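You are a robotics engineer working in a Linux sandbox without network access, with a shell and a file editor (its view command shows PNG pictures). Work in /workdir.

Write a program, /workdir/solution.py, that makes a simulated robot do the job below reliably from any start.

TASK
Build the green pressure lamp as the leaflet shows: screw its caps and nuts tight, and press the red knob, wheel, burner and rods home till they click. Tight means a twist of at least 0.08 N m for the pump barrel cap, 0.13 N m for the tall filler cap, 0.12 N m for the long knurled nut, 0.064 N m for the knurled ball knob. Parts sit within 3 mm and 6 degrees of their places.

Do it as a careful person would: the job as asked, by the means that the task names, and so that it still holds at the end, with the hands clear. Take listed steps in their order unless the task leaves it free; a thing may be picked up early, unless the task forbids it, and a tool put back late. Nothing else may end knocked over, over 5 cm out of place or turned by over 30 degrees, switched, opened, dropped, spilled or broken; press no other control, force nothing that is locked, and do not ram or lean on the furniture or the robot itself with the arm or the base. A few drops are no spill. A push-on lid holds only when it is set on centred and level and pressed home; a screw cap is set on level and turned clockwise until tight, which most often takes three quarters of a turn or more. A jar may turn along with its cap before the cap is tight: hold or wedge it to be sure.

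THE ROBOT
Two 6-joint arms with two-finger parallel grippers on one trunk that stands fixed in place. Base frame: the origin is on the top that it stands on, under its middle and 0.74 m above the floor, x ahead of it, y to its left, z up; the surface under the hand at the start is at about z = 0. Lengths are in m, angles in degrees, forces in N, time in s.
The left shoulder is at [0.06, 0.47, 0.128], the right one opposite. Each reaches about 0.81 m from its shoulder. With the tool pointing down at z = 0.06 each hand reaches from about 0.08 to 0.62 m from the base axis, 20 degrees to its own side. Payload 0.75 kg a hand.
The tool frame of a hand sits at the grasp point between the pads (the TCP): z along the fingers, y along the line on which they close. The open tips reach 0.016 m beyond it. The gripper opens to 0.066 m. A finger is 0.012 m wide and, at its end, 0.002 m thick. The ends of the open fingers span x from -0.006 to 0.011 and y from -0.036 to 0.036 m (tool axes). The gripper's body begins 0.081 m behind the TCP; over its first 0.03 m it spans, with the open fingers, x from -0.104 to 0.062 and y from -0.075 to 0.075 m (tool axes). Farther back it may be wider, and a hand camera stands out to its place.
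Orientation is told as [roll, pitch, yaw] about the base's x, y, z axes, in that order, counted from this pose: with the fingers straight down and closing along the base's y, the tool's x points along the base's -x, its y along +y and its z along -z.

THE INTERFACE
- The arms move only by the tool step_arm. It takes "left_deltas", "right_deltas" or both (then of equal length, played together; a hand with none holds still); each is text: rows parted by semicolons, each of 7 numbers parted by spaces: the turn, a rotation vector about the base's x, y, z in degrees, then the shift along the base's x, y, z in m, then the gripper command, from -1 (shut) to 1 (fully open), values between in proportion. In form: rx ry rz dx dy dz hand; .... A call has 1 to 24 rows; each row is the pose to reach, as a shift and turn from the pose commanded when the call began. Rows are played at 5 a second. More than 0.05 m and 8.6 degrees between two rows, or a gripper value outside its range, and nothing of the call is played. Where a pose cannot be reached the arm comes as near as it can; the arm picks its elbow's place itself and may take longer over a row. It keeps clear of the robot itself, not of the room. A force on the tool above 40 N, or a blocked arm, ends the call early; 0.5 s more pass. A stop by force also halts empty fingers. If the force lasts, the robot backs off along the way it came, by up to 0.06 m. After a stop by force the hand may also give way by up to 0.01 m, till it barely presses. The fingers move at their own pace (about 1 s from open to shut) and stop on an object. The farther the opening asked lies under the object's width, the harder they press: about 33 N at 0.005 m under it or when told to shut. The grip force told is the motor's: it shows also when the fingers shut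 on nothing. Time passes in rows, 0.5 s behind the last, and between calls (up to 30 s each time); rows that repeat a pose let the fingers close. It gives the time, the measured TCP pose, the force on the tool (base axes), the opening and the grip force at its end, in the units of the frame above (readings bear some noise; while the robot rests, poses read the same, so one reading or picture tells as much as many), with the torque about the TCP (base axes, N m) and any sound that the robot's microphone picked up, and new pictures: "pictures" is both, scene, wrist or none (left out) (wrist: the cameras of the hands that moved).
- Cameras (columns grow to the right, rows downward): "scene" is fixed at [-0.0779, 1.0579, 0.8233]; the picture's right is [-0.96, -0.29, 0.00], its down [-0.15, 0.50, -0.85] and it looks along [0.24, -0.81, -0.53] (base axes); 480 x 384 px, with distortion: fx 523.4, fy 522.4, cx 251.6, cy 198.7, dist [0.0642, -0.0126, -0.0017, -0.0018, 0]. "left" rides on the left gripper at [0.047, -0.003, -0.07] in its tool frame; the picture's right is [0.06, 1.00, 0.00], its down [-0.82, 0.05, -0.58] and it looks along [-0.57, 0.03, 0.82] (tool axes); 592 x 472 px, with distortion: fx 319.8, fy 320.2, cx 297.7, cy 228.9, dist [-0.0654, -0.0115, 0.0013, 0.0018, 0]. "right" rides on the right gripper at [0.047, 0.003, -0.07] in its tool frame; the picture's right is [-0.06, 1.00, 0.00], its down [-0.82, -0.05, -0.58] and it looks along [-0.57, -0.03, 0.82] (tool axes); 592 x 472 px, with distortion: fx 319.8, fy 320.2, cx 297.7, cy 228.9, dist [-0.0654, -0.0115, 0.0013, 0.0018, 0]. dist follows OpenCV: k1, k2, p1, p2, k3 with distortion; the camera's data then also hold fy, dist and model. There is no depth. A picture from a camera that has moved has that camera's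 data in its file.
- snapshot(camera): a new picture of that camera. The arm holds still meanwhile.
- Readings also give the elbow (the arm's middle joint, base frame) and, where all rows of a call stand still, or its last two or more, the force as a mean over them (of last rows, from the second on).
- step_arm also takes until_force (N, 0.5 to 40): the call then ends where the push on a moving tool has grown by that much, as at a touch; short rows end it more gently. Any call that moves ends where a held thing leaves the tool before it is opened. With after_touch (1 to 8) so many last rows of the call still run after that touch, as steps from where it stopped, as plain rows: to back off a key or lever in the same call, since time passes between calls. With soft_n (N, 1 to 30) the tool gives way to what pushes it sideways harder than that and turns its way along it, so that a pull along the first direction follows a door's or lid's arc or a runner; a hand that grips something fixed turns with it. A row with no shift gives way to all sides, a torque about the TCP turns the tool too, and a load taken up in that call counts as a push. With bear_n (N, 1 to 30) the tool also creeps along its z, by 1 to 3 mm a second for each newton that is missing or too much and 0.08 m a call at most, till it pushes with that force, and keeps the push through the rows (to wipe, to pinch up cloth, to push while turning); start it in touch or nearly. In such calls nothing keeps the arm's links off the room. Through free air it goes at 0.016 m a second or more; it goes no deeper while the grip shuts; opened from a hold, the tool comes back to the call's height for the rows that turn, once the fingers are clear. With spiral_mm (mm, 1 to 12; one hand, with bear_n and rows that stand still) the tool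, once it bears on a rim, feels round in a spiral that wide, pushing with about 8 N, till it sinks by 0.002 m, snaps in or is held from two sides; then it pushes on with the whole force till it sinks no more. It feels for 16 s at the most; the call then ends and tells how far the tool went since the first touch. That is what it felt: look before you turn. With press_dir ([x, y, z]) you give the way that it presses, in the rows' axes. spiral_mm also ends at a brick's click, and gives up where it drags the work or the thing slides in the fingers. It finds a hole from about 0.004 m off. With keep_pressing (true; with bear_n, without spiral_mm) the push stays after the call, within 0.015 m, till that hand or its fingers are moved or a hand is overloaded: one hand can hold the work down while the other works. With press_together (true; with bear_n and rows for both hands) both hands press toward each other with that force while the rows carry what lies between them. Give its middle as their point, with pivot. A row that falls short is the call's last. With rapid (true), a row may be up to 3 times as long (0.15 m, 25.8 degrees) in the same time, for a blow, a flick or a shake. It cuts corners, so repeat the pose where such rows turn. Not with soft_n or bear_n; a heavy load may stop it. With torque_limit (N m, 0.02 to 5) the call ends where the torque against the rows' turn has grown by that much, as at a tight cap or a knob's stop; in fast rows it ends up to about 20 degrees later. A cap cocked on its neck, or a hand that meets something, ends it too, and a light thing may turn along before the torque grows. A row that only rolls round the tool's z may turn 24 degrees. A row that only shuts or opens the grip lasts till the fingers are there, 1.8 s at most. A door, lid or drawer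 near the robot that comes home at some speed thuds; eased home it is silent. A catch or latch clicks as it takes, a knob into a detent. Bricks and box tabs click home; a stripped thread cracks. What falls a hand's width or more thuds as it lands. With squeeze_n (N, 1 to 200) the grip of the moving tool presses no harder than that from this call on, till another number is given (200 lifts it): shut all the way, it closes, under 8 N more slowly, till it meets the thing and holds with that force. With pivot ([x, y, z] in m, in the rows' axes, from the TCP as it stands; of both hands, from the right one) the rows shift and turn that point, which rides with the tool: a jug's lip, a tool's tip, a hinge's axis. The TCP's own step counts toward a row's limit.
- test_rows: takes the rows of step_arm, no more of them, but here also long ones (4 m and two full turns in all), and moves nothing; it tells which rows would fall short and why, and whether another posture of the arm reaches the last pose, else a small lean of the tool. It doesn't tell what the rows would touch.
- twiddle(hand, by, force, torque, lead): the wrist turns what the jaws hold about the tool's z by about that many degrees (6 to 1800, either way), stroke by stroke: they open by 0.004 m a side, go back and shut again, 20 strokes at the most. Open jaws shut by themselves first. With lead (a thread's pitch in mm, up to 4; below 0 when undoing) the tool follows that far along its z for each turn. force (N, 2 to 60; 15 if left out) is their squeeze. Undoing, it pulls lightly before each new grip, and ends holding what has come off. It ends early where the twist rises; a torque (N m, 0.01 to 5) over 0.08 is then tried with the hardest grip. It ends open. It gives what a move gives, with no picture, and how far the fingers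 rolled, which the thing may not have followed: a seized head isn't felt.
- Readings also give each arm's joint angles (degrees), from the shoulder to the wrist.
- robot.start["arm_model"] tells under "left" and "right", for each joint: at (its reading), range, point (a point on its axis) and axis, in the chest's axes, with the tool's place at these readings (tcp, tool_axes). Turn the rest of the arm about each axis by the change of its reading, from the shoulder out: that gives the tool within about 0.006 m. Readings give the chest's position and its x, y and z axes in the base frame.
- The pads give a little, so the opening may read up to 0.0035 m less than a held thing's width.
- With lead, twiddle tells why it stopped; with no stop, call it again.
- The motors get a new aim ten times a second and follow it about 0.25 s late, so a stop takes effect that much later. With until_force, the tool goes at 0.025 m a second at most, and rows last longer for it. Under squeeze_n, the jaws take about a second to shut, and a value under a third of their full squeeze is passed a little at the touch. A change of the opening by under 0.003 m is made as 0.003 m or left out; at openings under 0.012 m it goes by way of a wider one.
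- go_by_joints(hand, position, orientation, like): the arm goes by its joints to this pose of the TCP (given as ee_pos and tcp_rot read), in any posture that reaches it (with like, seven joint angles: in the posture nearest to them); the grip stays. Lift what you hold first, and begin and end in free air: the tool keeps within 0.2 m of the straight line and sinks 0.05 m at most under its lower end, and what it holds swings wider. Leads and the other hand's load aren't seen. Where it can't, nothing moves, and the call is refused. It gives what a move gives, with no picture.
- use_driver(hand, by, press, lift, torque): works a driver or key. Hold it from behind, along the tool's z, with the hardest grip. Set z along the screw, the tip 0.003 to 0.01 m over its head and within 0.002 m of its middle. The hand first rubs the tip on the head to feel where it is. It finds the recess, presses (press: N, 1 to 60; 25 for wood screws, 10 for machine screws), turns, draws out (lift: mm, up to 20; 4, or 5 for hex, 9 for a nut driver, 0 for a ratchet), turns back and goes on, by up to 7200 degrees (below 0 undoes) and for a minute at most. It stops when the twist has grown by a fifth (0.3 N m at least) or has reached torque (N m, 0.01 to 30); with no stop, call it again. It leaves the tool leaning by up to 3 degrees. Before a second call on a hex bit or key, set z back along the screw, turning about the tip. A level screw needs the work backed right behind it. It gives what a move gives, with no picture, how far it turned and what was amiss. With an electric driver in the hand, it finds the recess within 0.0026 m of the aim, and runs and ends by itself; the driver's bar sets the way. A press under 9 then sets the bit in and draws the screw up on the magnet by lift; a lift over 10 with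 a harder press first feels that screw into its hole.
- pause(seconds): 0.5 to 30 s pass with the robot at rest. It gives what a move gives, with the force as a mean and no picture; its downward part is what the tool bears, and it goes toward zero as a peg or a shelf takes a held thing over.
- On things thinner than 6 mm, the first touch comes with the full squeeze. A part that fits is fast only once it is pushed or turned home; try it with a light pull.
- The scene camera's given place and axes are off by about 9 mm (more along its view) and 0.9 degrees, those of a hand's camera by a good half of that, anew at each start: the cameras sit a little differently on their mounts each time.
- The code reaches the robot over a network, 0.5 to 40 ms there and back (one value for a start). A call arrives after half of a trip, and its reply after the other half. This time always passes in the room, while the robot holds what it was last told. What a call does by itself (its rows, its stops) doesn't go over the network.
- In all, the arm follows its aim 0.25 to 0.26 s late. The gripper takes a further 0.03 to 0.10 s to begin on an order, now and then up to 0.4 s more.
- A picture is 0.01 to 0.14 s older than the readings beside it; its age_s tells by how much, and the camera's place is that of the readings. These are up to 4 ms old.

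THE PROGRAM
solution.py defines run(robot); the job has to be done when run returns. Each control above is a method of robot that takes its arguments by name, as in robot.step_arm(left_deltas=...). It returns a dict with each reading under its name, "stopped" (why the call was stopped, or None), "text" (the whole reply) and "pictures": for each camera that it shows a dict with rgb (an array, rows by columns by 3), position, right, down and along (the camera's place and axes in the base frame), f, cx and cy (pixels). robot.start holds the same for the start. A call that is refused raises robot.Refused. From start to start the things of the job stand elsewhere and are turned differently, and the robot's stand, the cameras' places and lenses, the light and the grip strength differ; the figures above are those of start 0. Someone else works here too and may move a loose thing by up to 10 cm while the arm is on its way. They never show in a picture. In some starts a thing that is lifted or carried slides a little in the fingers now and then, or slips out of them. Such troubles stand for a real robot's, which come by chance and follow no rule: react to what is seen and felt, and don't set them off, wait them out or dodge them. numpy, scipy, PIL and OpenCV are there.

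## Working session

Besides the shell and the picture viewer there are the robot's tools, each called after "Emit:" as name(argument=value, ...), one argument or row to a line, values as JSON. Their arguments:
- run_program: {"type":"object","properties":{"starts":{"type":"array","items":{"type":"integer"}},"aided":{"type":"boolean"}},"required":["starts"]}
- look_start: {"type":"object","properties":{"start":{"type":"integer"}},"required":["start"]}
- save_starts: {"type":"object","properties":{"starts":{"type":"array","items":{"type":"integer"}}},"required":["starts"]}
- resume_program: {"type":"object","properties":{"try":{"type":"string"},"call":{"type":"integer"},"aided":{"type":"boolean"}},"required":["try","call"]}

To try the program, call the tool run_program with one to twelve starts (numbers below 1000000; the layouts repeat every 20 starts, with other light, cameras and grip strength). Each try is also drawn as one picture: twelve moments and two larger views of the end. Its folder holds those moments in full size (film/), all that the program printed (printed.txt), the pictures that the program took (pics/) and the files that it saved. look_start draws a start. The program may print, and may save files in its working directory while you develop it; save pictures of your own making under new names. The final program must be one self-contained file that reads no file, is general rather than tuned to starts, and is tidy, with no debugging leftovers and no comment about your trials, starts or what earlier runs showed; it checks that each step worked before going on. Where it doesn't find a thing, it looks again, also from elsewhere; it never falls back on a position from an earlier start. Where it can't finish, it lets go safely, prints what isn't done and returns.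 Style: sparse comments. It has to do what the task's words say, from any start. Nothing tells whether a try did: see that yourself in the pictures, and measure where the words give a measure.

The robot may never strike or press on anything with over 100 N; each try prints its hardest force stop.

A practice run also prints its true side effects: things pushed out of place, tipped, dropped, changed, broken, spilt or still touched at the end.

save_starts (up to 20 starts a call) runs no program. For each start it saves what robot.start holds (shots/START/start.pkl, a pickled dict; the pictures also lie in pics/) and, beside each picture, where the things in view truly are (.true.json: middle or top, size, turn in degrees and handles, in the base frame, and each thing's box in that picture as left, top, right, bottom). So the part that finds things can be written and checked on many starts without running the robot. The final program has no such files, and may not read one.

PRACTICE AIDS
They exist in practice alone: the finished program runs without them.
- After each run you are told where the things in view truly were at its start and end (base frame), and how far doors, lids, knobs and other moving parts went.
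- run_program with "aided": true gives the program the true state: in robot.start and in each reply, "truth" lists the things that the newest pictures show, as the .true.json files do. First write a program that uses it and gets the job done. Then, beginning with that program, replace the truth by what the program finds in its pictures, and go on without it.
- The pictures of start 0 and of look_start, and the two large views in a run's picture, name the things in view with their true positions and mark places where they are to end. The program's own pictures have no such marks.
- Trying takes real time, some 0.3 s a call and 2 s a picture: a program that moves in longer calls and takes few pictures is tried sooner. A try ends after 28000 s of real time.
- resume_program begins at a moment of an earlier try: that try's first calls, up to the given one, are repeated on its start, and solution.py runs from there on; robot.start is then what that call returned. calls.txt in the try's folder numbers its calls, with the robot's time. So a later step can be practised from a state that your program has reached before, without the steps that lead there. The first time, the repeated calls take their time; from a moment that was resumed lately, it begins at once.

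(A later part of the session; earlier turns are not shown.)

```bash
cd /workdir; ls runs | tail -20; wc -l dev/p*.py; cat dev/exp10.py; cat /tmp/seg
```

```text
015_start44
015_start45
015_start46
015_start48
015_start49
015_start50
015_start53
015_start54
016_start55
016_start56
016_start57
016_start58
016_start59
016_start60
016_start61
016_start62
016_start63
016_start64
016_start66
016_start69
   101 dev/p0_head.py
   117 dev/p1_shapes.py
    98 dev/p2_models.py
   185 dev/p3_view.py
   225 dev/p4_arm.py
   205 dev/p5_world.py
   188 dev/p6_find.py
   247 dev/p7_plan.py
   136 dev/p8_survey.py
   291 dev/p9_grasp.py
   292 dev/pa_hands.py
    87 dev/pb_job.py
  2172 total
TRIES = 6
LIMIT = 3000
STEP['ball'].squeeze = (5, 7, 9, 12)[START % 4]
def poptest(world):
    step = STEP['ball']; part = world.things['ball']; world.sounds.clear()
    say('POPTEST', [(t['name'], t['centre'], t['yaw'], t['tilt']) for t in REC.truth or []])
    arm, grasp, angle = get_hold(world, step)
    for sq in (8, 12, 17, 24, 200):
        relax(arm); close(arm, step.grip, part, sq); s = Stroke(arm); s.to(angle / 2 - 8 * DEG, 4 * DEG)
        for k in range(8): s.to(s.angle + 2 * DEG)
        r = world.call('pause', seconds=1.0); say('PAUSE sq', sq, 'twist %.3f' % s.twist(), world.sounds)
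        relax(arm); arm.grip(step.grip.loose)
        observe(arm, part, spread([0.2, 0.2, 0.8], [0.3, 0.3, 0]), spread([1, 1, 2], [1, 1, 0]), 2); say('TANK', pose(world.things['tank'].T))
        if any('pop' in x for x in world.sounds): break
        s.to(0, 22 * DEG); steer(arm, shifted(part.T @ grasp, -1 * MM * Z), AXLE, 3)
    withdraw(arm)
def run(robot):
    world = begin(robot)
    if do(world, ALL) and START % 4 < 2: poptest(world)
    for a in world.arms: park(a)
run = wrap_run(run)
#!/bin/bash
awk -v a="STEP $2\$" '$0~a{f=1;next} /STEP /{f=0} f' /workdir/runs/${R:-013}_start$1/out.txt
```

```bash
cd /workdir/dev; cat pa_hands.py
```

```text
# ---------------------------------------------------------------- handling

GIVE = 1 / np.array([60, 265, 300, 15, 45, 15])


def slippage(arm, shift, turn):
    """How a held part may have slid and swung between the pads."""
    L = lever(PAD - arm.held.local[:3, 3])
    return L @ spread(shift * np.array([1, 0.1, 1]), turn * np.array([0.7, 1, 0.35])) @ L.T


def observe(arm, part, near, far, shove=0):
    """Looks at a part with both cameras; the tank may have been shoved by some millimetres."""
    world = arm.world
    views = [world.snap(arm.other), world.snap(arm)]
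    if shove:
        world.jostle(shove)
        track(views, world.things['tank'], spread(0, 0), spread([7, 7, 0], [0, 0, 6]))
    for view in views:
        view.placed = world.register(view)
    if part is arm.held:
        world.fit(views[:1], arm.fingers, 0.45, spread(0.2, 0.2))
    found = track(views, part, near, far)
    say('   observe', part.name, found, pose(part.T), 'local', pose(part.local))  #D
    return found


def check_load(arm, grip, scale=0.3, swings=()):
    """Finds how the part lies in the fingers; it may have swung by some of the angles."""
    world, part = arm.world, arm.held
    if not grip.holds(arm):
        raise Trouble(f'the {part.name} has slipped out')
    if observe(arm, part, slippage(arm, scale, 1.5 * scale), slippage(arm, 5, 10)) or not len(swings):
        return
    views, known = [arm.other.view, arm.view], [t for t in world.things.values() if t is not part]
    ghosts = [part.at(arm.T @ frame(PAD, rot(Y * angle)) @ shifted(part.local, -PAD)) for angle in swings]
    shares = [share * count / (count + 10) for share, count in (polish(g, views, known, spread(3, 5)) for g in ghosts)]
    say('   swings', np.array(shares))  #D
    if max(shares) > enough(part):
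        part.local = inv(arm.T) @ ghosts[np.argmax(shares)].T
        track(views, part, slippage(arm, 1.5, 3) + spread(0.5, 1), slippage(arm, 5, 10))


def approach(arm, grip, part, grasp, seated=False):
    """Brings the open fingers round the part."""
    travel(arm, arm.solve(shifted(part.T @ grasp, headroom(grip, part) * Z)), min(grip.wide, OPEN))
    view, far = look(arm), spread([6, 6, 0.5], np.array([2, 2, 8]) + 5 * np.abs(part.T[:3, 2]))
    if not seated and not track([view], part, spread([0.7, 0.7, 0.2], 0.7), far):
        arm.world.lose(part)
        raise Trouble(f'the {part.name} is not where it was')
    line(arm, shifted(part.T @ grasp, 15 * MM * Z))
    track([look(arm)], part, spread(0.2, 0.2), spread([1, 1, 0.3], 0.5) if seated else spread([2, 2, 0.3], 1))
    steer(arm, shifted(part.T @ grasp, 10 * MM * Z), PAD, 2, 3 * MM)
    goal = shifted(part.T @ grasp, -1.2 * MM * Z)
    if lower(arm, goal, PAD) > 3.5 * MM:
        raise Trouble(f'the fingers do not get round the {part.name}')
    if arm.force[2] < 7:
        steer(arm, goal, PAD, 2)
    say('   at grasp', pose(inv(part.T @ grasp) @ arm.T))  #D


def close(arm, grip, part, squeeze=HARD):
    arm.grip(0, squeeze_n=squeeze)
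    say('   gripped', 'opening %.1f' % (arm.opening / MM), arm.force)  #D
    if grip.width and not grip.holds(arm):
        raise Trouble(f'the {part.name} is not between the fingers')


def unthread(world, step):
    """How far the part has to rise to be clear of the lamp."""
    d = world.things[step.name].T[:3, 3] - step.place.pose(world)[:3, 3]
    return max(step.place.lift(world) - d[2], 0) * (norm(d[:2]) < 15 * MM)


def take(arm, step, part, grasp):
    """Grips the part and lifts it."""
    approach(arm, step.grip, part, grasp)
    close(arm, step.grip, part)
    local, rise = inv(arm.T) @ part.T, max(headroom(step.grip, part), unthread(arm.world, step))
    arm.held, part.firm = part, False
    part.local = shifted(local, -Y * apply(local, apply(grasp, PAD))[1])
    arm.world.put(part.name, part.local, slippage(arm, 1, 2) + spread(0.3, 0.7), arm)
    line(arm, shifted(arm.T, rise * Z), 8 * MM)


def relax(arm):
    """Takes the push out of the joints."""
    arm.send([chain(arm.q + arm.lag(arm.q)[0])[0]])
    arm.slack = np.zeros(6)


def release(arm, grip, host):
    part = arm.held
    relax(arm)
    T = part.T
    arm.grip(grip.loose)
    arm.held = None
    arm.world.put(part.name, inv(host.T) @ T, spread(1, 2), host)


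def bring(arm, grip, place, falls):
    """Takes the held part through its gates and down to its place."""
    world, part = arm.world, arm.held

    def over(height):
        R = place.pose(world, part)[:3, :3]
        return frame(apply(world.things[guide].T, point) + (height - mouth) * Z, R) @ inv(part.local)

    def tip():
        return apply(part.local, mouth * Z)

    for k, (mouth, guide, point) in enumerate(place.gates):
        for height in (9 * MM, 4.5 * MM):
            if above(arm, over(height), tip()) > -1.5 * MM or not k:
                if k:
                    lower(arm, over(height), tip())
                else:
                    line(arm, over(np.clip(above(arm, over(0), tip()), height, height + 3 * MM)), 8 * MM)
                steer(arm, over(height), tip(), 2, 2 * MM)
                check_load(arm, grip)
        room, last = place.heights(world)[k], k == len(place.gates) - 1
        depth, beyond = (room, -0.5 * MM if falls else 6 * MM) if last else (3 * MM, 0)
        for attempt in range(6):
            aside = heading(2.4 * attempt) * 0.45 * MM * max(attempt - 1, 0) ** 0.7
            steer(arm, shifted(over(2 * MM), aside), tip())
            say('   gate', k, pose(part.T), 'off', (apply(arm.T, tip()) - apply(over(0), tip())) / MM)  #D
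            short = lower(arm, shifted(over(-depth - beyond), aside), tip()) - beyond
            say('   down', pose(part.T), 'short %.1f' % (short / MM), arm.force)  #D
            if short < min(0.5 * depth, 3 * MM) + 3 * MM * falls:
                if depth > 8 * MM:
                    check_load(arm, grip, 1)
                if depth <= 8 * MM or above(arm, over(0), tip()) < -0.3 * depth:
                    break
            relax(arm)
            world.jostle(1)
            line(arm, shifted(arm.T, (5 * MM - above(arm, over(0), tip())) * Z), 6 * MM)
            check_load(arm, grip, 1)
        else:
            raise Trouble(f'the {part.name} does not go on')
    world.jostle(0.7)


def move(world, step, plan):
    """Takes the part, unless it is in hand already, and puts it at the plan's place."""
    arm, grip, part, swings = plan.arm, step.grip, world.things[step.name], np.arange(-60, 61, 10) * DEG

    def post_watcher():
        gates = plan.place.heights(world)
        stages = [shifted(plan.target, h * Z) for h in (gates[-1] + 6 * MM, gates[0] * (len(gates) > 1))]
        postures = column(arm, plan.target @ plan.grasp, plan.lift) + column(arm, part.T @ plan.grasp, headroom(grip, part))
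        watch(arm.other, part, stages, plan.grasp, grip.width, postures)

    post_watcher()
    if arm.held is None:
        take(arm, step, part, plan.grasp)
        check_load(arm, grip, 1, swings)
    for _ in range(3):
        slid = gap(inv(part.local), plan.grasp)
        if norm(slid[:3]) > 5 * MM or norm(slid[3:]) > 8 * DEG:
            plan = choose(world, step)
            post_watcher()
        before = part.local
        travel(arm, arm.solve(shifted(plan.target, plan.lift * Z) @ inv(part.local)))
        check_load(arm, grip, 1, swings)
        if norm(gap(inv(part.local), inv(before))[:3]) < 4 * MM:
            break
    falls = step.falls and plan.place is step.place
    bring(arm, grip, plan.place, falls)
    release(arm, grip, world.things[plan.place.host])
    sunk = plan.place.pose(world)[2, 3] - part.T[2, 3]
    part.local = shifted(part.local, (sunk - step.deeper if falls else max(sunk, 0)) * Z)
    withdraw(arm)
    part.firm = observe(arm, part, spread(0.3, 0.5), spread([4, 4, 2 + 5 * falls], 4))


# ---------------------------------------------------------------- pressing and screwing

STIFF, FIRM, SPARE = 0.07, 0.1, 0.085


def get_hold(world, step):
    """Brings the arm that suits best round a part that rests in its place. Gives it, its grasp and its stroke."""
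    part, grip, turning, choices = world.things[step.name], step.ledge or step.grip, step.twist > 0, []
    wobble = 150 if step.squeeze == HARD else 50
    for arm in world.arms:
        G = rolls(arm, grip, part) if turning else grasps(grip)
        cost, Q = reaches(arm, grip, part, G)
        cost, angle = sweeps(cost + wobble * G[..., 2, 1] ** 2 + TILTS[:, None] / (20 * DEG), Q) if turning else (
            cost + np.abs(LEANS)[:, None, None] / (15 * DEG), np.zeros(cost.shape))
        k = np.unravel_index(cost.argmin(), cost.shape)
        say('  hold', arm.side, 'cost %.1f lean %.0f turn %.0f angle %.0f' % (cost[k], (TILTS if turning else LEANS)[k[0]] / DEG, k[-1] * 15, angle[k] / DEG), Q[k] / DEG)  #D
        choices.append((cost[k], arm, G[k], angle[k]))
    cost, arm, grasp, angle = min(choices, key=lambda choice: choice[0])
    if not np.isfinite(cost):
        raise Trouble(f'neither arm can get at the {part.name}')
    postures = [arm.solve(part.T @ grasp @ frame(R=rot(Z * a))) for a in np.linspace(0, angle, 7)]
    watch(arm.other, part, [part.T], grasp, grip.width, postures + column(arm, part.T @ grasp, headroom(grip, part)))
    approach(arm, grip, part, grasp, True)
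    return arm, grasp, angle


def press(world, step):
    """Pushes the part down, ever harder, until it clicks."""
    part, grip = world.things[step.name], step.ledge
    arm, grasp, _ = get_hold(world, step)
    close(arm, grip, part)
    if step.offset(world)[2] > 2.5 * DEG:
        part.local = inv(part.parent.T) @ step.place.pose(world, part)
        steer(arm, part.T @ grasp, PAD, 3, 3 * MM)
    lower(arm, shifted(part.T @ grasp, -8 * MM * Z), PAD)
    middle, play = arm.lag(arm.q)
    lead, start = middle - np.sign(arm.J[2]) * play * [0, 1, 1, 0, 0, 0], arm.T
    for force in range(6, 50, 3):
        arm.send([chain(arm.q + lead - force * GIVE * arm.J[2])[0]])
        say('     press', force, (apply(arm.T, PAD) - apply(start, PAD)) / MM, arm.force, (angles(arm.command) - arm.q) / DEG, world.sounds)  #D
        if world.clicked() or norm(arm.force) > 35 or norm(apply(arm.T, PAD) - apply(start, PAD)) > 14 * MM:
            break
    relax(arm)
    arm.grip(grip.loose)
    withdraw(arm)
    step.settle(world, step.deeper * (not world.clicked()))
    observe(arm, part, spread([0.3, 0.3, 1], 1), spread(1, 2), 1.5)
    if not world.clicked():
        raise Trouble(f'the {part.name} does not click')


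class Stroke:
    """One turn of a cap, made with the last joint alone."""

    def __init__(self, arm):
        self.arm, self.start, self.angle = arm, arm.q[5], 0.0

    def twist(self):
        """The torque that the hand turns with, beyond its joint's friction."""
        return -self.arm.moment @ self.arm.reading[:3, 2] - 0.05

    def to(self, angle, pace=8 * DEG, **options):
        """Turns clockwise to an angle from the start; returns whether the hand was let through."""
        arm = self.arm
        turns = np.linspace(0, angle - self.angle, 2 + int(abs(angle - self.angle) / pace))
        free = arm.send([arm.command @ frame(R=rot(Z * a)) for a in turns[1:]], **options)
        self.angle = angle if free else arm.q[5] - self.start
        say('     turn', free, '%.1f %.1f' % (self.angle / DEG, (arm.q[5] - self.start) / DEG), apply(arm.T, AXLE) / MM, arm.force, 'twist %.2f lag %.2f op %.1f' % (self.twist(), (angles(arm.command) - arm.q)[5] / DEG, arm.opening / MM), truly())  #D
        return free

    def tighten(self, angle, pace, twist, stiff):
        """Turns fast while the cap runs freely, then in small steps until it bears well over the twist or the fingers
        slide on it. Returns the most that it bore."""
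        last, most, slow, strained = 0.0, 0.0, 5 * stiff, 0
        while self.angle < angle + (5 if slow else -1) * DEG and strained < 8 and most < twist + SPARE:
            if slow:
                self.to(self.angle + 1.5 * DEG)
            elif not self.to(min(self.angle + 16 * pace, angle), pace, torque_limit=0.11):
                slow = 6
            last, most = self.twist(), max(most, (last + self.twist()) / 2)
            slow = max(slow - 1, 4 * (last > STIFF))
            strained += most > max(twist, FIRM)
        return most


def screw(world, step):
    """Turns the part clockwise, stroke by stroke, until it is down and bears its twist."""
    part, tank, grip = world.things[step.name], world.things['tank'], step.grip
    arm, grasp, angle = get_hold(world, step)
    borne, held, squeeze = 0.0, 0, step.squeeze
    for turns in np.arange(0, 10, angle / (2 * np.pi)):
        relax(arm)
        close(arm, grip, part, squeeze)
        world.fixed.add(step.name)
        stroke, low = Stroke(arm), step.offset(world)[1] < 1.4 * MM
        borne = stroke.tighten(angle, (4 if low else 14) * DEG, step.twist, borne > STIFF)
        held += borne > max(step.twist, FIRM)
        tight = held == 3 or borne > step.twist + SPARE
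        if (borne > STIFF or turns > 7.5) and borne < FIRM:
            squeeze = min(1.2 * squeeze, HARD)
        relax(arm)
        arm.grip(grip.loose)
        observe(arm, part, spread([0.2, 0.2, 0.8], [0.3, 0.3, 0]), spread([1, 1, 2], [1, 1, 0]), 1 + (borne > STIFF))
        step.settle(world, step.deeper)
        say('   stroke', tight, 'borne %.2f' % borne, pose(part.local), 'tank', pose(tank.T))  #D
        if tight:
            break
        stroke.to(0, 22 * DEG)
        # The tank creeps along with the cap; gripping a little to one side draws it back.
        back = np.cross(part.T[:3, 3] - tank.T[:3, 3], Z) * np.clip(rotvec(tank.T[:3, :3])[2] / 4, -DEG, DEG)
        steer(arm, shifted(part.T @ grasp, back - 1 * MM * Z), AXLE, 3)
    withdraw(arm)
    observe(arm, part, spread(0.5, 0.5), spread([1, 1, 2], 1))
    if not tight or step.offset(world)[1] > 2 * MM:
        raise Trouble(f'the {part.name} is not tight')
```

```bash
cd /workdir/dev; cat p9_grasp.py pb_job.py
```

```text
# ---------------------------------------------------------------- the leaflet (millimetres and degrees)

class Place:
    """A pose in the frame of a host. A part gets there from above, through gates: at each, a height on its own axis
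    (the mouth) meets a point of another thing. A turn by period makes no difference (0: no turn does)."""

    def __init__(self, host, local, gates, period=0):
        self.host, self.local, self.period = host, local, period
        self.gates = [(mouth * MM, guide, np.array(point) * MM) for mouth, guide, point in gates]

    def pose(self, world, part=None):
        """The place in the board's frame, turned as nearly as may be like the part."""
        T = world.things[self.host].T @ self.local
        if part is None:
            return T
        R = T[:3, :3].T @ swing(part.T[:3, 2], T[:3, 2]) @ part.T[:3, :3]
        yaw = np.arctan2(R[1, 0], R[0, 0]) / DEG
        return T @ spot(0, 0, 0, self.period * round(yaw / self.period) if self.period else yaw)

    def heights(self, world):
        """How far above the place the part meets each gate."""
        level = self.pose(world)[2, 3]
        return [apply(world.things[guide].T, point)[2] - mouth - level for mouth, guide, point in self.gates]

    def lift(self, world):
        return max(self.heights(world)) + 18 * MM


class Grip:
    """The fingers close on width, radius away from the part's axis, and reach down to the height low.
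    Open, they have to pass the width span; they let go with some ease."""

    def __init__(self, width, low, radius=0.0, span=0.0, ease=6.0):
        self.width, self.low, self.radius = width * MM, low * MM, radius * MM
        self.wide, self.loose = (max(width, span) + 8) * MM, (max(width, span) + ease) * MM

    def holds(self, arm):
        return max(0.93 * self.width - 3.7 * MM, 0.8 * MM) < arm.opening < self.width + 3 * MM


class Step:
    """One part: where on the tank it is set down, and how much deeper it then goes: screwed to a twist,
    pressed with the fingers on a ledge, or by its own weight. Till then it may stand askew by lean."""

    def __init__(self, name, at, gates, grip, period=0, deeper=0.0, twist=0.0, ledge=None, lean=2, squeeze=HARD):
        self.name, self.place, self.grip = name, Place('tank', spot(*at), gates, period), grip
        self.deeper, self.twist, self.ledge, self.lean, self.squeeze = deeper * MM, twist, ledge, lean * DEG, squeeze
        self.falls = bool(deeper and not twist and not ledge)

    def offset(self, world):
        """How far the part is from its final place: sideways, upward and in angle."""
        part = world.things[self.name]
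        d = gap(part.T, self.place.pose(world, part))
        return norm(d[:2]), d[2] + self.deeper, norm(d[3:])

    def rests(self, world):
        """Whether the part is set down in its place."""
        aside, height, angle = self.offset(world)
        return aside < 3 * MM and -3 * MM < height < 2.5 * MM + self.deeper * (not self.falls) and angle < self.lean + 5 * DEG

    def settle(self, world, height):
        """Keeps what is thought of the part within the play of its place, up to a height above its final one."""
        part, play = world.things[self.name], np.repeat([1.2 * MM, self.lean if height else 2 * DEG], 3)
        seat = inv(part.parent.T) @ shifted(self.place.pose(world, part), -self.deeper * Z)
        part.local, part.firm = nudge(seat, gap(part.local, seat).clip(-play, play + np.r_[height * Z, 0 * Z])), True


PUMP, FILLER, VALVE, FEED, MIDDLE = (0, -58), (0, 58), (-58, 0), (-27, 0), (0, 0)
PISTON, JET, STEM = ('plunger', (0, 0, 64.6)), ('generator', (0, 0, 82)), ('burner', (0, 0, 156.7))
STEPS = [
    Step('plunger', (*PUMP, 28.2), [(0, 'tank', (*PUMP, 76))], Grip(5.9, 52)),
    Step('pump cap', (*PUMP, 72.7), [(0, *PISTON), (11, *PISTON), (0, 'tank', (*PUMP, 76))], Grip(27, 3.5),
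         deeper=4.9, twist=0.08),
    Step('knob', (*PUMP, 87.6), [(0, *PISTON)], Grip(19.6, 3.5), deeper=1.5, ledge=Grip(0, 18.5)),
    Step('strainer', (*FILLER, 67), [(0, 'tank', (*FILLER, 79.7))], Grip(20.9, 14.5)),
    Step('wheel', (*VALVE, 78), [(0, 'tank', (*VALVE, 84))], Grip(28.3, 3.5), deeper=1.8, ledge=Grip(0, 16.8)),
    Step('filler cap', (*FILLER, 74), [(0, 'strainer', (0, 0, 20.1)), (0, 'tank', (*FILLER, 79.7))], Grip(29, 8),
         deeper=4.8, twist=0.13),
    Step('collar', (*MIDDLE, 64), [(0, 'tank', (*MIDDLE, 126)), (0, 'tank', (*MIDDLE, 92))], Grip(1.9, 32, 39.1)),
    Step('plate', (*MIDDLE, 110.2), [(0, 'tank', (*MIDDLE, 126))], Grip(2.3, 3.8, 51.8), period=360),
    Step('baffle', (*MIDDLE, 113), [(0, 'tank', (*MIDDLE, 126))], Grip(25.7, 3.8), period=360),
    Step('generator', (*FEED, 116.2), [(0, 'tank', (*FEED, 126))], Grip(5.7, 52)),
    Step('nut', (*FEED, 120), [(0, *JET), (26, *JET), (0, 'tank', (*FEED, 129))], Grip(20.6, 13),
         deeper=5.2, twist=0.12),
    Step('burner', (*MIDDLE, 115.3), [(0, 'tank', (*MIDDLE, 123.1))], Grip(5.9, 103), period=360,
         deeper=1.7, ledge=Grip(5.9, 100)),
    *[Step(f'rod {k + 1}', (*at, 114), [(0, 'plate', (*at, 12.8))], Grip(5.9, 66, span=10.4),
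           deeper=1.5, ledge=Grip(4.7, 88, span=12), lean=8) for k, at in enumerate(BOSSES)],
    Step('globe', (*MIDDLE, 112.6), [(0, *STEM), (0, 'plate', (0, 0, 105)), (0, 'plate', (0, 0, 8.5))],
         Grip(2.6, 84, 47.8)),
    Step('ring', (*MIDDLE, 209), [(0, *STEM), (0, 'globe', (0, 0, 99))], Grip(2.1, 4, 51.8, ease=3.8),
         period=90, deeper=11.7),
    Step('hood', (*MIDDLE, 205.5), [(0, *STEM), (46, *STEM)], Grip(58, 37)),
    Step('ball', (*MIDDLE, 265.6), [(0, *STEM)], Grip(25, 5), deeper=6.1, twist=0.064, squeeze=6),
]
ROD_RACKS = [spot(*at, 12) for at in (*ROD_RACK, (-10, -255))]
RACKS = {'plunger': [HOMES['plunger']], 'burner': [HOMES['burner']], 'generator': [HOMES['generator']],
         **{f'rod {k + 1}': ROD_RACKS for k in range(4)}}
ANCHORS = np.array([(-70, -240, 0), (-70, 160, 0), (-180, -110, 0)]) * MM


def stations(world, part, lying):
    """Free places where a part can be put down, to be taken afresh."""
    others = [t for t in world.things.values() if t is not part]
    if part.name in RACKS and not lying:
        places = [Place('board', T, [(0, 'board', (*T[:2, 3] / MM, 26))]) for T in RACKS[part.name]]
        if part.name.startswith('rod'):
            places += [step.place for step in STEPS if step.name.startswith('rod') and step.name != part.name]
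        return [place for place in places if all(norm(t.T[:3, 3] - place.pose(world)[:3, 3]) > 12 * MM for t in others)]
    turns = [rot(Z * yaw * DEG) @ rot(Y * 90 * DEG) for yaw in range(0, 360, 45)] if lying else [np.eye(3)]
    cloud = (part.cloud - part.middle) @ turns[0].T
    clutter = cKDTree(np.vstack([apply(t.T, t.cloud)[:, :2] for t in others]))
    places = []
    for anchor in ANCHORS:
        spots = anchor + square(60, 10)
        room = clutter.query(spots[:, :2])[0] - norm(cloud[:, :2], axis=1).max()
        k = np.argmax(np.minimum(room, 30 * MM) - 0.15 * norm(spots - anchor, axis=1))
        for R in turns if room[k] > 8 * MM else ():
            T = frame(spots[k] + (floor(spots[k]) - cloud[:, 2].min()) * Z - R @ part.middle, R)
            places.append(Place('board', T, [(0, 'board', T[:3, 3] / MM + 6 * Z)]))
    return places


# ---------------------------------------------------------------- choosing grasps

LEANS, TILTS, TURNS = np.arange(-170, 181, 10) * DEG, np.arange(0, 41, 4) * DEG, np.arange(24) * 15 * DEG
PAD, AXLE = np.array([2.5, 0, 9.8]) * MM, np.array([0.5, 0, 9.8]) * MM
DEPTH, TIP = 5.5 * MM, 5.1 * MM


def grasps(grip):
    """The tool's poses in the part's frame, by lean, wall and turn."""
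    lean, wall, turn = np.meshgrid(LEANS, (-1, 1) if grip.radius else (0,), TURNS, indexing='ij')
    R = spins(Z, turn) @ spins(Y, np.pi - lean)
    height = grip.low + np.maximum(DEPTH * np.cos(lean) + TIP * np.abs(np.sin(lean)), 3 * MM)
    return frames(height[..., None] * Z + wall[..., None] * grip.radius * R[..., 1] - R @ PAD, R)


def rolls(arm, grip, part):
    """The tool's poses in a cap's frame, by tilt toward the shoulder and by turn about the tool's own axis."""
    toward = apply(inv(part.T), arm.base[:3, 3])
    R = spins(unit(np.cross(Z, toward)), TILTS[:, None]) @ spins(Z, TURNS + np.arctan2(*toward[1::-1])) @ rot(Y * np.pi)
    return frames((grip.low + DEPTH) * Z - R @ AXLE, R)


def rate(room, T, rise, opening):
    """The cost of each tool pose, reached from rise above it; infinite where it cannot be had. Also gives the postures."""
    shape, T = T.shape[:-2], T.reshape(-1, 4, 4)
    Q = np.array([room.arm.solve(frames(T[:, :3, 3] + h * Z, T[:, :3, :3])) for h in levels(rise)])
    cost = strain(Q).max(0) + (np.arccos(-T[:, 2, 2].clip(-1, 1)) / (45 * DEG)) ** 2 + 3 * T[:, 2, 1] ** 2
    cost[(T[:, 2, 2] > -0.15) | (np.abs(T[:, 2, 1]) > 0.6) | ~(np.ptp(Q, axis=0).max(1) < 70 * DEG)] = np.inf
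    tightest = np.full(len(T), 1.0)
    for postures in Q:
        k = np.flatnonzero(np.isfinite(cost) & (tightest > 1.2 * MM))
        tightest[k] = np.minimum(tightest[k], room.margins(postures[k], opening))
    cost += np.where(tightest > 1.2 * MM, 4 * np.exp(-np.abs(tightest) / (3 * MM)), np.inf)
    cost += RANDOM.random(len(cost)) * min(room.arm.world.setbacks, 3)
    return cost.reshape(shape), Q[0].reshape(*shape, 6)


def levels(rise):
    return np.linspace(0, rise, 3 + int(rise / 0.06))


def column(arm, T, rise):
    """The postures on the way up from a tool pose."""
    return list(arm.solve(np.array([shifted(T, h * Z) for h in levels(rise)])))


def headroom(grip, part):
    """How far the hand has to rise to be clear of the part."""
    return max(0.035, apply(part.T, part.cloud)[:, 2].max() - apply(part.T, Z * grip.low)[2] + 0.018)


def reaches(arm, grip, part, G):
    """The costs and postures of the grasps G of a part where it is."""
    return rate(Room(arm, [arm.other], [part, arm.world.board]), part.T @ G, headroom(grip, part), grip.wide)


def sweeps(cost, Q):
    """For each grasp of a cap: the cost of the best clockwise stroke that begins with it, and its angle."""
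    worst, best, angle = cost, np.full(cost.shape, np.inf), np.zeros(cost.shape)
    for n in range(1, 13):
        smooth = np.abs(np.roll(Q, n, -2) - np.roll(Q, n - 1, -2)).max(-1) < 40 * DEG
        worst = np.maximum(worst, np.where(smooth, np.roll(cost, n, -1), np.inf))
        better = worst + 12 / n < best
        best, angle = np.where(better, worst + 12 / n, best), np.where(better, n * 15 * DEG, angle)
    return best, angle


class Plan:
    """The one of the grasps G that serves best both to take a part and to put it at a place."""

    def __init__(self, arm, grip, part, place, G, picks):
        world = arm.world
        self.arm, self.place, self.lift, target = arm, place, place.lift(world), place.pose(world)
        T = target @ G
        T[~np.isfinite(picks).any(-1)] = np.nan
        room = Room(arm, [arm.other, part], [part.at(target)] * (part is not arm.held) + [world.board])
        puts, Q = rate(room, T, self.lift, grip.loose)
        link = np.where((np.subtract.outer(np.arange(24), np.arange(24)) * 15) % (place.period or 15), np.inf, 0)
        total = picks[..., None] + puts[..., None, :] + link
        lean, wall, first, second = np.unravel_index(total.argmin(), total.shape)
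        self.cost, self.grasp = total.min(), G[lean, wall, first]
        self.target = T[lean, wall, second] @ inv(self.grasp)
        self.text = '%s to %s %s cost %.1f = %.1f + %.1f lean %.0f turn %.0f>%.0f %s' % (arm.side, place.host, pose(place.local), self.cost, picks[lean, wall, first], puts[lean, wall, second], LEANS[lean] / DEG, first * 15, second * 15, (Q[lean, wall, second] / DEG).round())  #D


def plans(world, grip, part, places):
    """The feasible ways to get the part to one of the places, the cheapest first."""
    found = []
    for arm in world.arms if places else ():
        if part is arm.held:
            G = frames(np.zeros(3), spins(Z, TURNS))[None, None] @ inv(part.local)
            picks = np.where(TURNS, np.inf, 0)[None, None]
        elif part is not arm.other.held:
            G = grasps(grip)
            picks = reaches(arm, grip, part, G)[0]
        if part is not arm.other.held and np.isfinite(picks).any():
            found += [Plan(arm, grip, part, place, G, picks) for place in places]
    return sorted((plan for plan in found if np.isfinite(plan.cost)), key=lambda plan: plan.cost)


def choose(world, step, direct=True):
    """The plan that takes the part to its place or, where no good grasp serves for that, to a station on the way."""
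    part = world.things[step.name]
    found = plans(world, step.grip, part, [step.place] * direct)[:1]
    for lying, good in ((False, 3.5 if part.name.startswith('rod') else 7), (True, 12))[:2 - (part.name == 'burner')]:
        if any(plan.cost < good for plan in found):
            break
        for plan in plans(world, step.grip, part, stations(world, part, lying)):
            if any(other.cost < max(good, np.hypot(plan.cost, 3)) for other in found):
                break
            world.things[step.name] = ghost = part.at(plan.target)
            onward = plans(world, step.grip, ghost, [step.place])
            world.things[step.name] = part
            plan.cost = norm([plan.cost, 2, onward[0].cost if onward else 50])
            found.append(plan)
    if not found:
        raise Trouble(f'no grasp serves for the {step.name}')
    say('  plan', step.name, min(found, key=lambda plan: plan.cost).text, 'total %.1f' % min(plan.cost for plan in found))  #D
    return min(found, key=lambda plan: plan.cost)


def watch(arm, part, poses, grasp, opening, postures):
    """Brings the idle arm to where it best sees the part, held at the poses, and the lamp beside it.
    It keeps clear of the other arm's postures."""
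    worker, others, stages = arm.other, [t for t in arm.world.things.values() if t is not part], []
    lamp = np.vstack([apply(t.T, t.outline) for t in arm.world.stack(arm.world.things['tank']) if t is not part])[::7]

    def view_at(eye, q):
        view = copy.copy(eye.view)
        view.T = eye.posed(q)[0] @ eye.mount
        return view

    def insight(view, ghost, hiding):
        edges = Edges(view, [ghost], [ghost, *others, *hiding], 6.0)
        J = np.c_[edges.push, np.cross(edges.P - ghost.T[:3, 3], edges.push)]
        return J.T @ J * 15 / (len(J) + 40)

    def doubt(q):
        view, fingers = view_at(arm, q), arm.bulk(q, OPEN)[:2]
        deviations = [np.diag(np.linalg.inv(known + insight(view, ghost, hand + fingers))) ** 0.5
                      for ghost, hand, known in stages]
        rays = lamp[view.within(view.project(lamp))] - view.T[:3, 3]
        seen = cast([stages[0][0], *stages[0][1], *fingers], view.T[:3, 3], unit(rays))[0] > norm(rays, axis=1)
        return (np.average(deviations, 0, weights) @ np.r_[np.array([1, 1, 0.4]) / MM, np.array([0.4, 0.4, 0]) / DEG]
                + 2 * np.exp(-seen.sum() / 25))

    for T in poses:
        ghost, q = part.at(T), worker.solve(T @ grasp)
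        hand = worker.bulk(q, opening)
        stages.append((ghost, hand, np.linalg.inv(spread(2, 4)) + 0.1 * insight(view_at(worker, q), ghost, hand[:2])))
    weights = (3, 1)[:len(poses)]
    target = np.average([apply(T, 0.7 * part.middle) for T in poses], 0, weights)
    swept = [part.at(worker.posed(q)[0] @ inv(grasp)) for q in postures if np.isfinite(q).all()]
    room, tried = Room(arm, close=swept, postures=postures), []
    for distances in ((0.14, 0.18, 0.24, 0.33), (0.4, 0.48)):
        Q, _, far, roll = sights(arm, target, np.array(distances) + part.sizes.max() / 2, (14, 26, 38, 52))
        cost = 0.1 * np.abs(roll) + 0.3 * strain(Q) + 0.1 * norm((Q - arm.q) * STRAIN, axis=1)
        order = np.argsort(cost + 3 * far + RANDOM.random(len(Q)))[:900]
        for k in np.array_split(order, len(order) // 30 + 1):
            if len(tried) < 50:
                tried += [(cost[i] + doubt(Q[i]), i) for i in k[room.margins(Q[k], OPEN) > WIDE + 8 * MM]]
        if tried:
            say('  watch', len(tried), 'best %.2f' % min(tried)[0], 'own %.2f' % cost[min(tried)[1]], 'far %.2f' % far[min(tried)[1]], 'slope %.0f' % (np.arcsin(-_[min(tried)[1], 2]) / DEG))  #D
            return travel(arm, Q[min(tried)[1]], OPEN)
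    say('  watch PARKED')  #D
    park(arm)


# ---------------------------------------------------------------- the job

TRIES = 10


def free_hand(arm, step):
    """Gets the hand out of whatever it was at. What it holds is put down at a station, or else right where it is."""
    world, part, grip = arm.world, arm.held, step.grip
    relax(arm)
    if part is not None and grip.holds(arm):
        try:
            line(arm, shifted(arm.T, (unthread(world, step) + 1 * MM) * Z), 8 * MM)
            return move(world, step, choose(world, step, direct=False))
        except Trouble:
            if arm.held is not None and grip.holds(arm):
                lower(arm, shifted(arm.T, -arm.T[2, 3] * Z), PAD)
                release(arm, grip, world.board)
    if arm.held is not None:
        arm.held = None
        world.lose(part)
    if arm.hand < -0.99:
        arm.grip(arm.opening + 6 * MM)
    if Room(arm).margins(arm.q[None], arm.opening)[0] < 0.7 * WIDE:
        withdraw(arm)


def set_in(world, step):
    """Takes the part a stage nearer to its place; returns whether it rests there."""
    if step.name not in world.things:
        seek(world, step)
    part = world.things[step.name]
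    if not part.firm or (part.parent is None and (part.T[2, 2] < 0.9 or part.name == 'ball')):
        inspect(world, part)
    if step.rests(world):
        return True
    move(world, step, choose(world, step))
    part.firm = part.firm and (step.rests(world) or part.parent is world.board)
    return part.firm and step.rests(world)


def advance(world, step):
    """Does the next thing for this part; returns whether the part is done."""
    if step.ledge and world.clicked() and step.name in world.things:
        world.fixed.add(step.name)
    if step.name not in world.fixed and not set_in(world, step):
        return False
    step.settle(world, step.deeper)
    if step.twist:
        screw(world, step)
    elif step.ledge and not world.clicked():
        press(world, step)
    step.settle(world, 0)
    return True


def build_in(world, step):
    world.sounds.clear()
    world.setbacks = 0
    for _ in range(TRIES):
        try:
            if advance(world, step):
                return True
        except world.troubles as trouble:
            print(f'{step.name}: {trouble}')
            say('TROUBLE', trouble, '' if isinstance(trouble, Trouble) else traceback.format_exc())  #D
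            world.setbacks += 1
            world.kit[step.name].firm = False
            for arm in sorted(world.arms, key=lambda arm: arm.held is None):
                with contextlib.suppress(*world.troubles):
                    free_hand(arm, step)
    return False


def run(robot):
    world, todo = World(robot), list(STEPS)
    try:
        survey(world)
        while todo and build_in(world, todo[0]):
            todo.pop(0)
    except world.troubles as trouble:
        print(trouble)
    for arm in world.arms:
        with contextlib.suppress(*world.troubles):
            park(arm)
    print('Not done: ' + ', '.join(step.name for step in todo) if todo else 'The lamp is built.')
```

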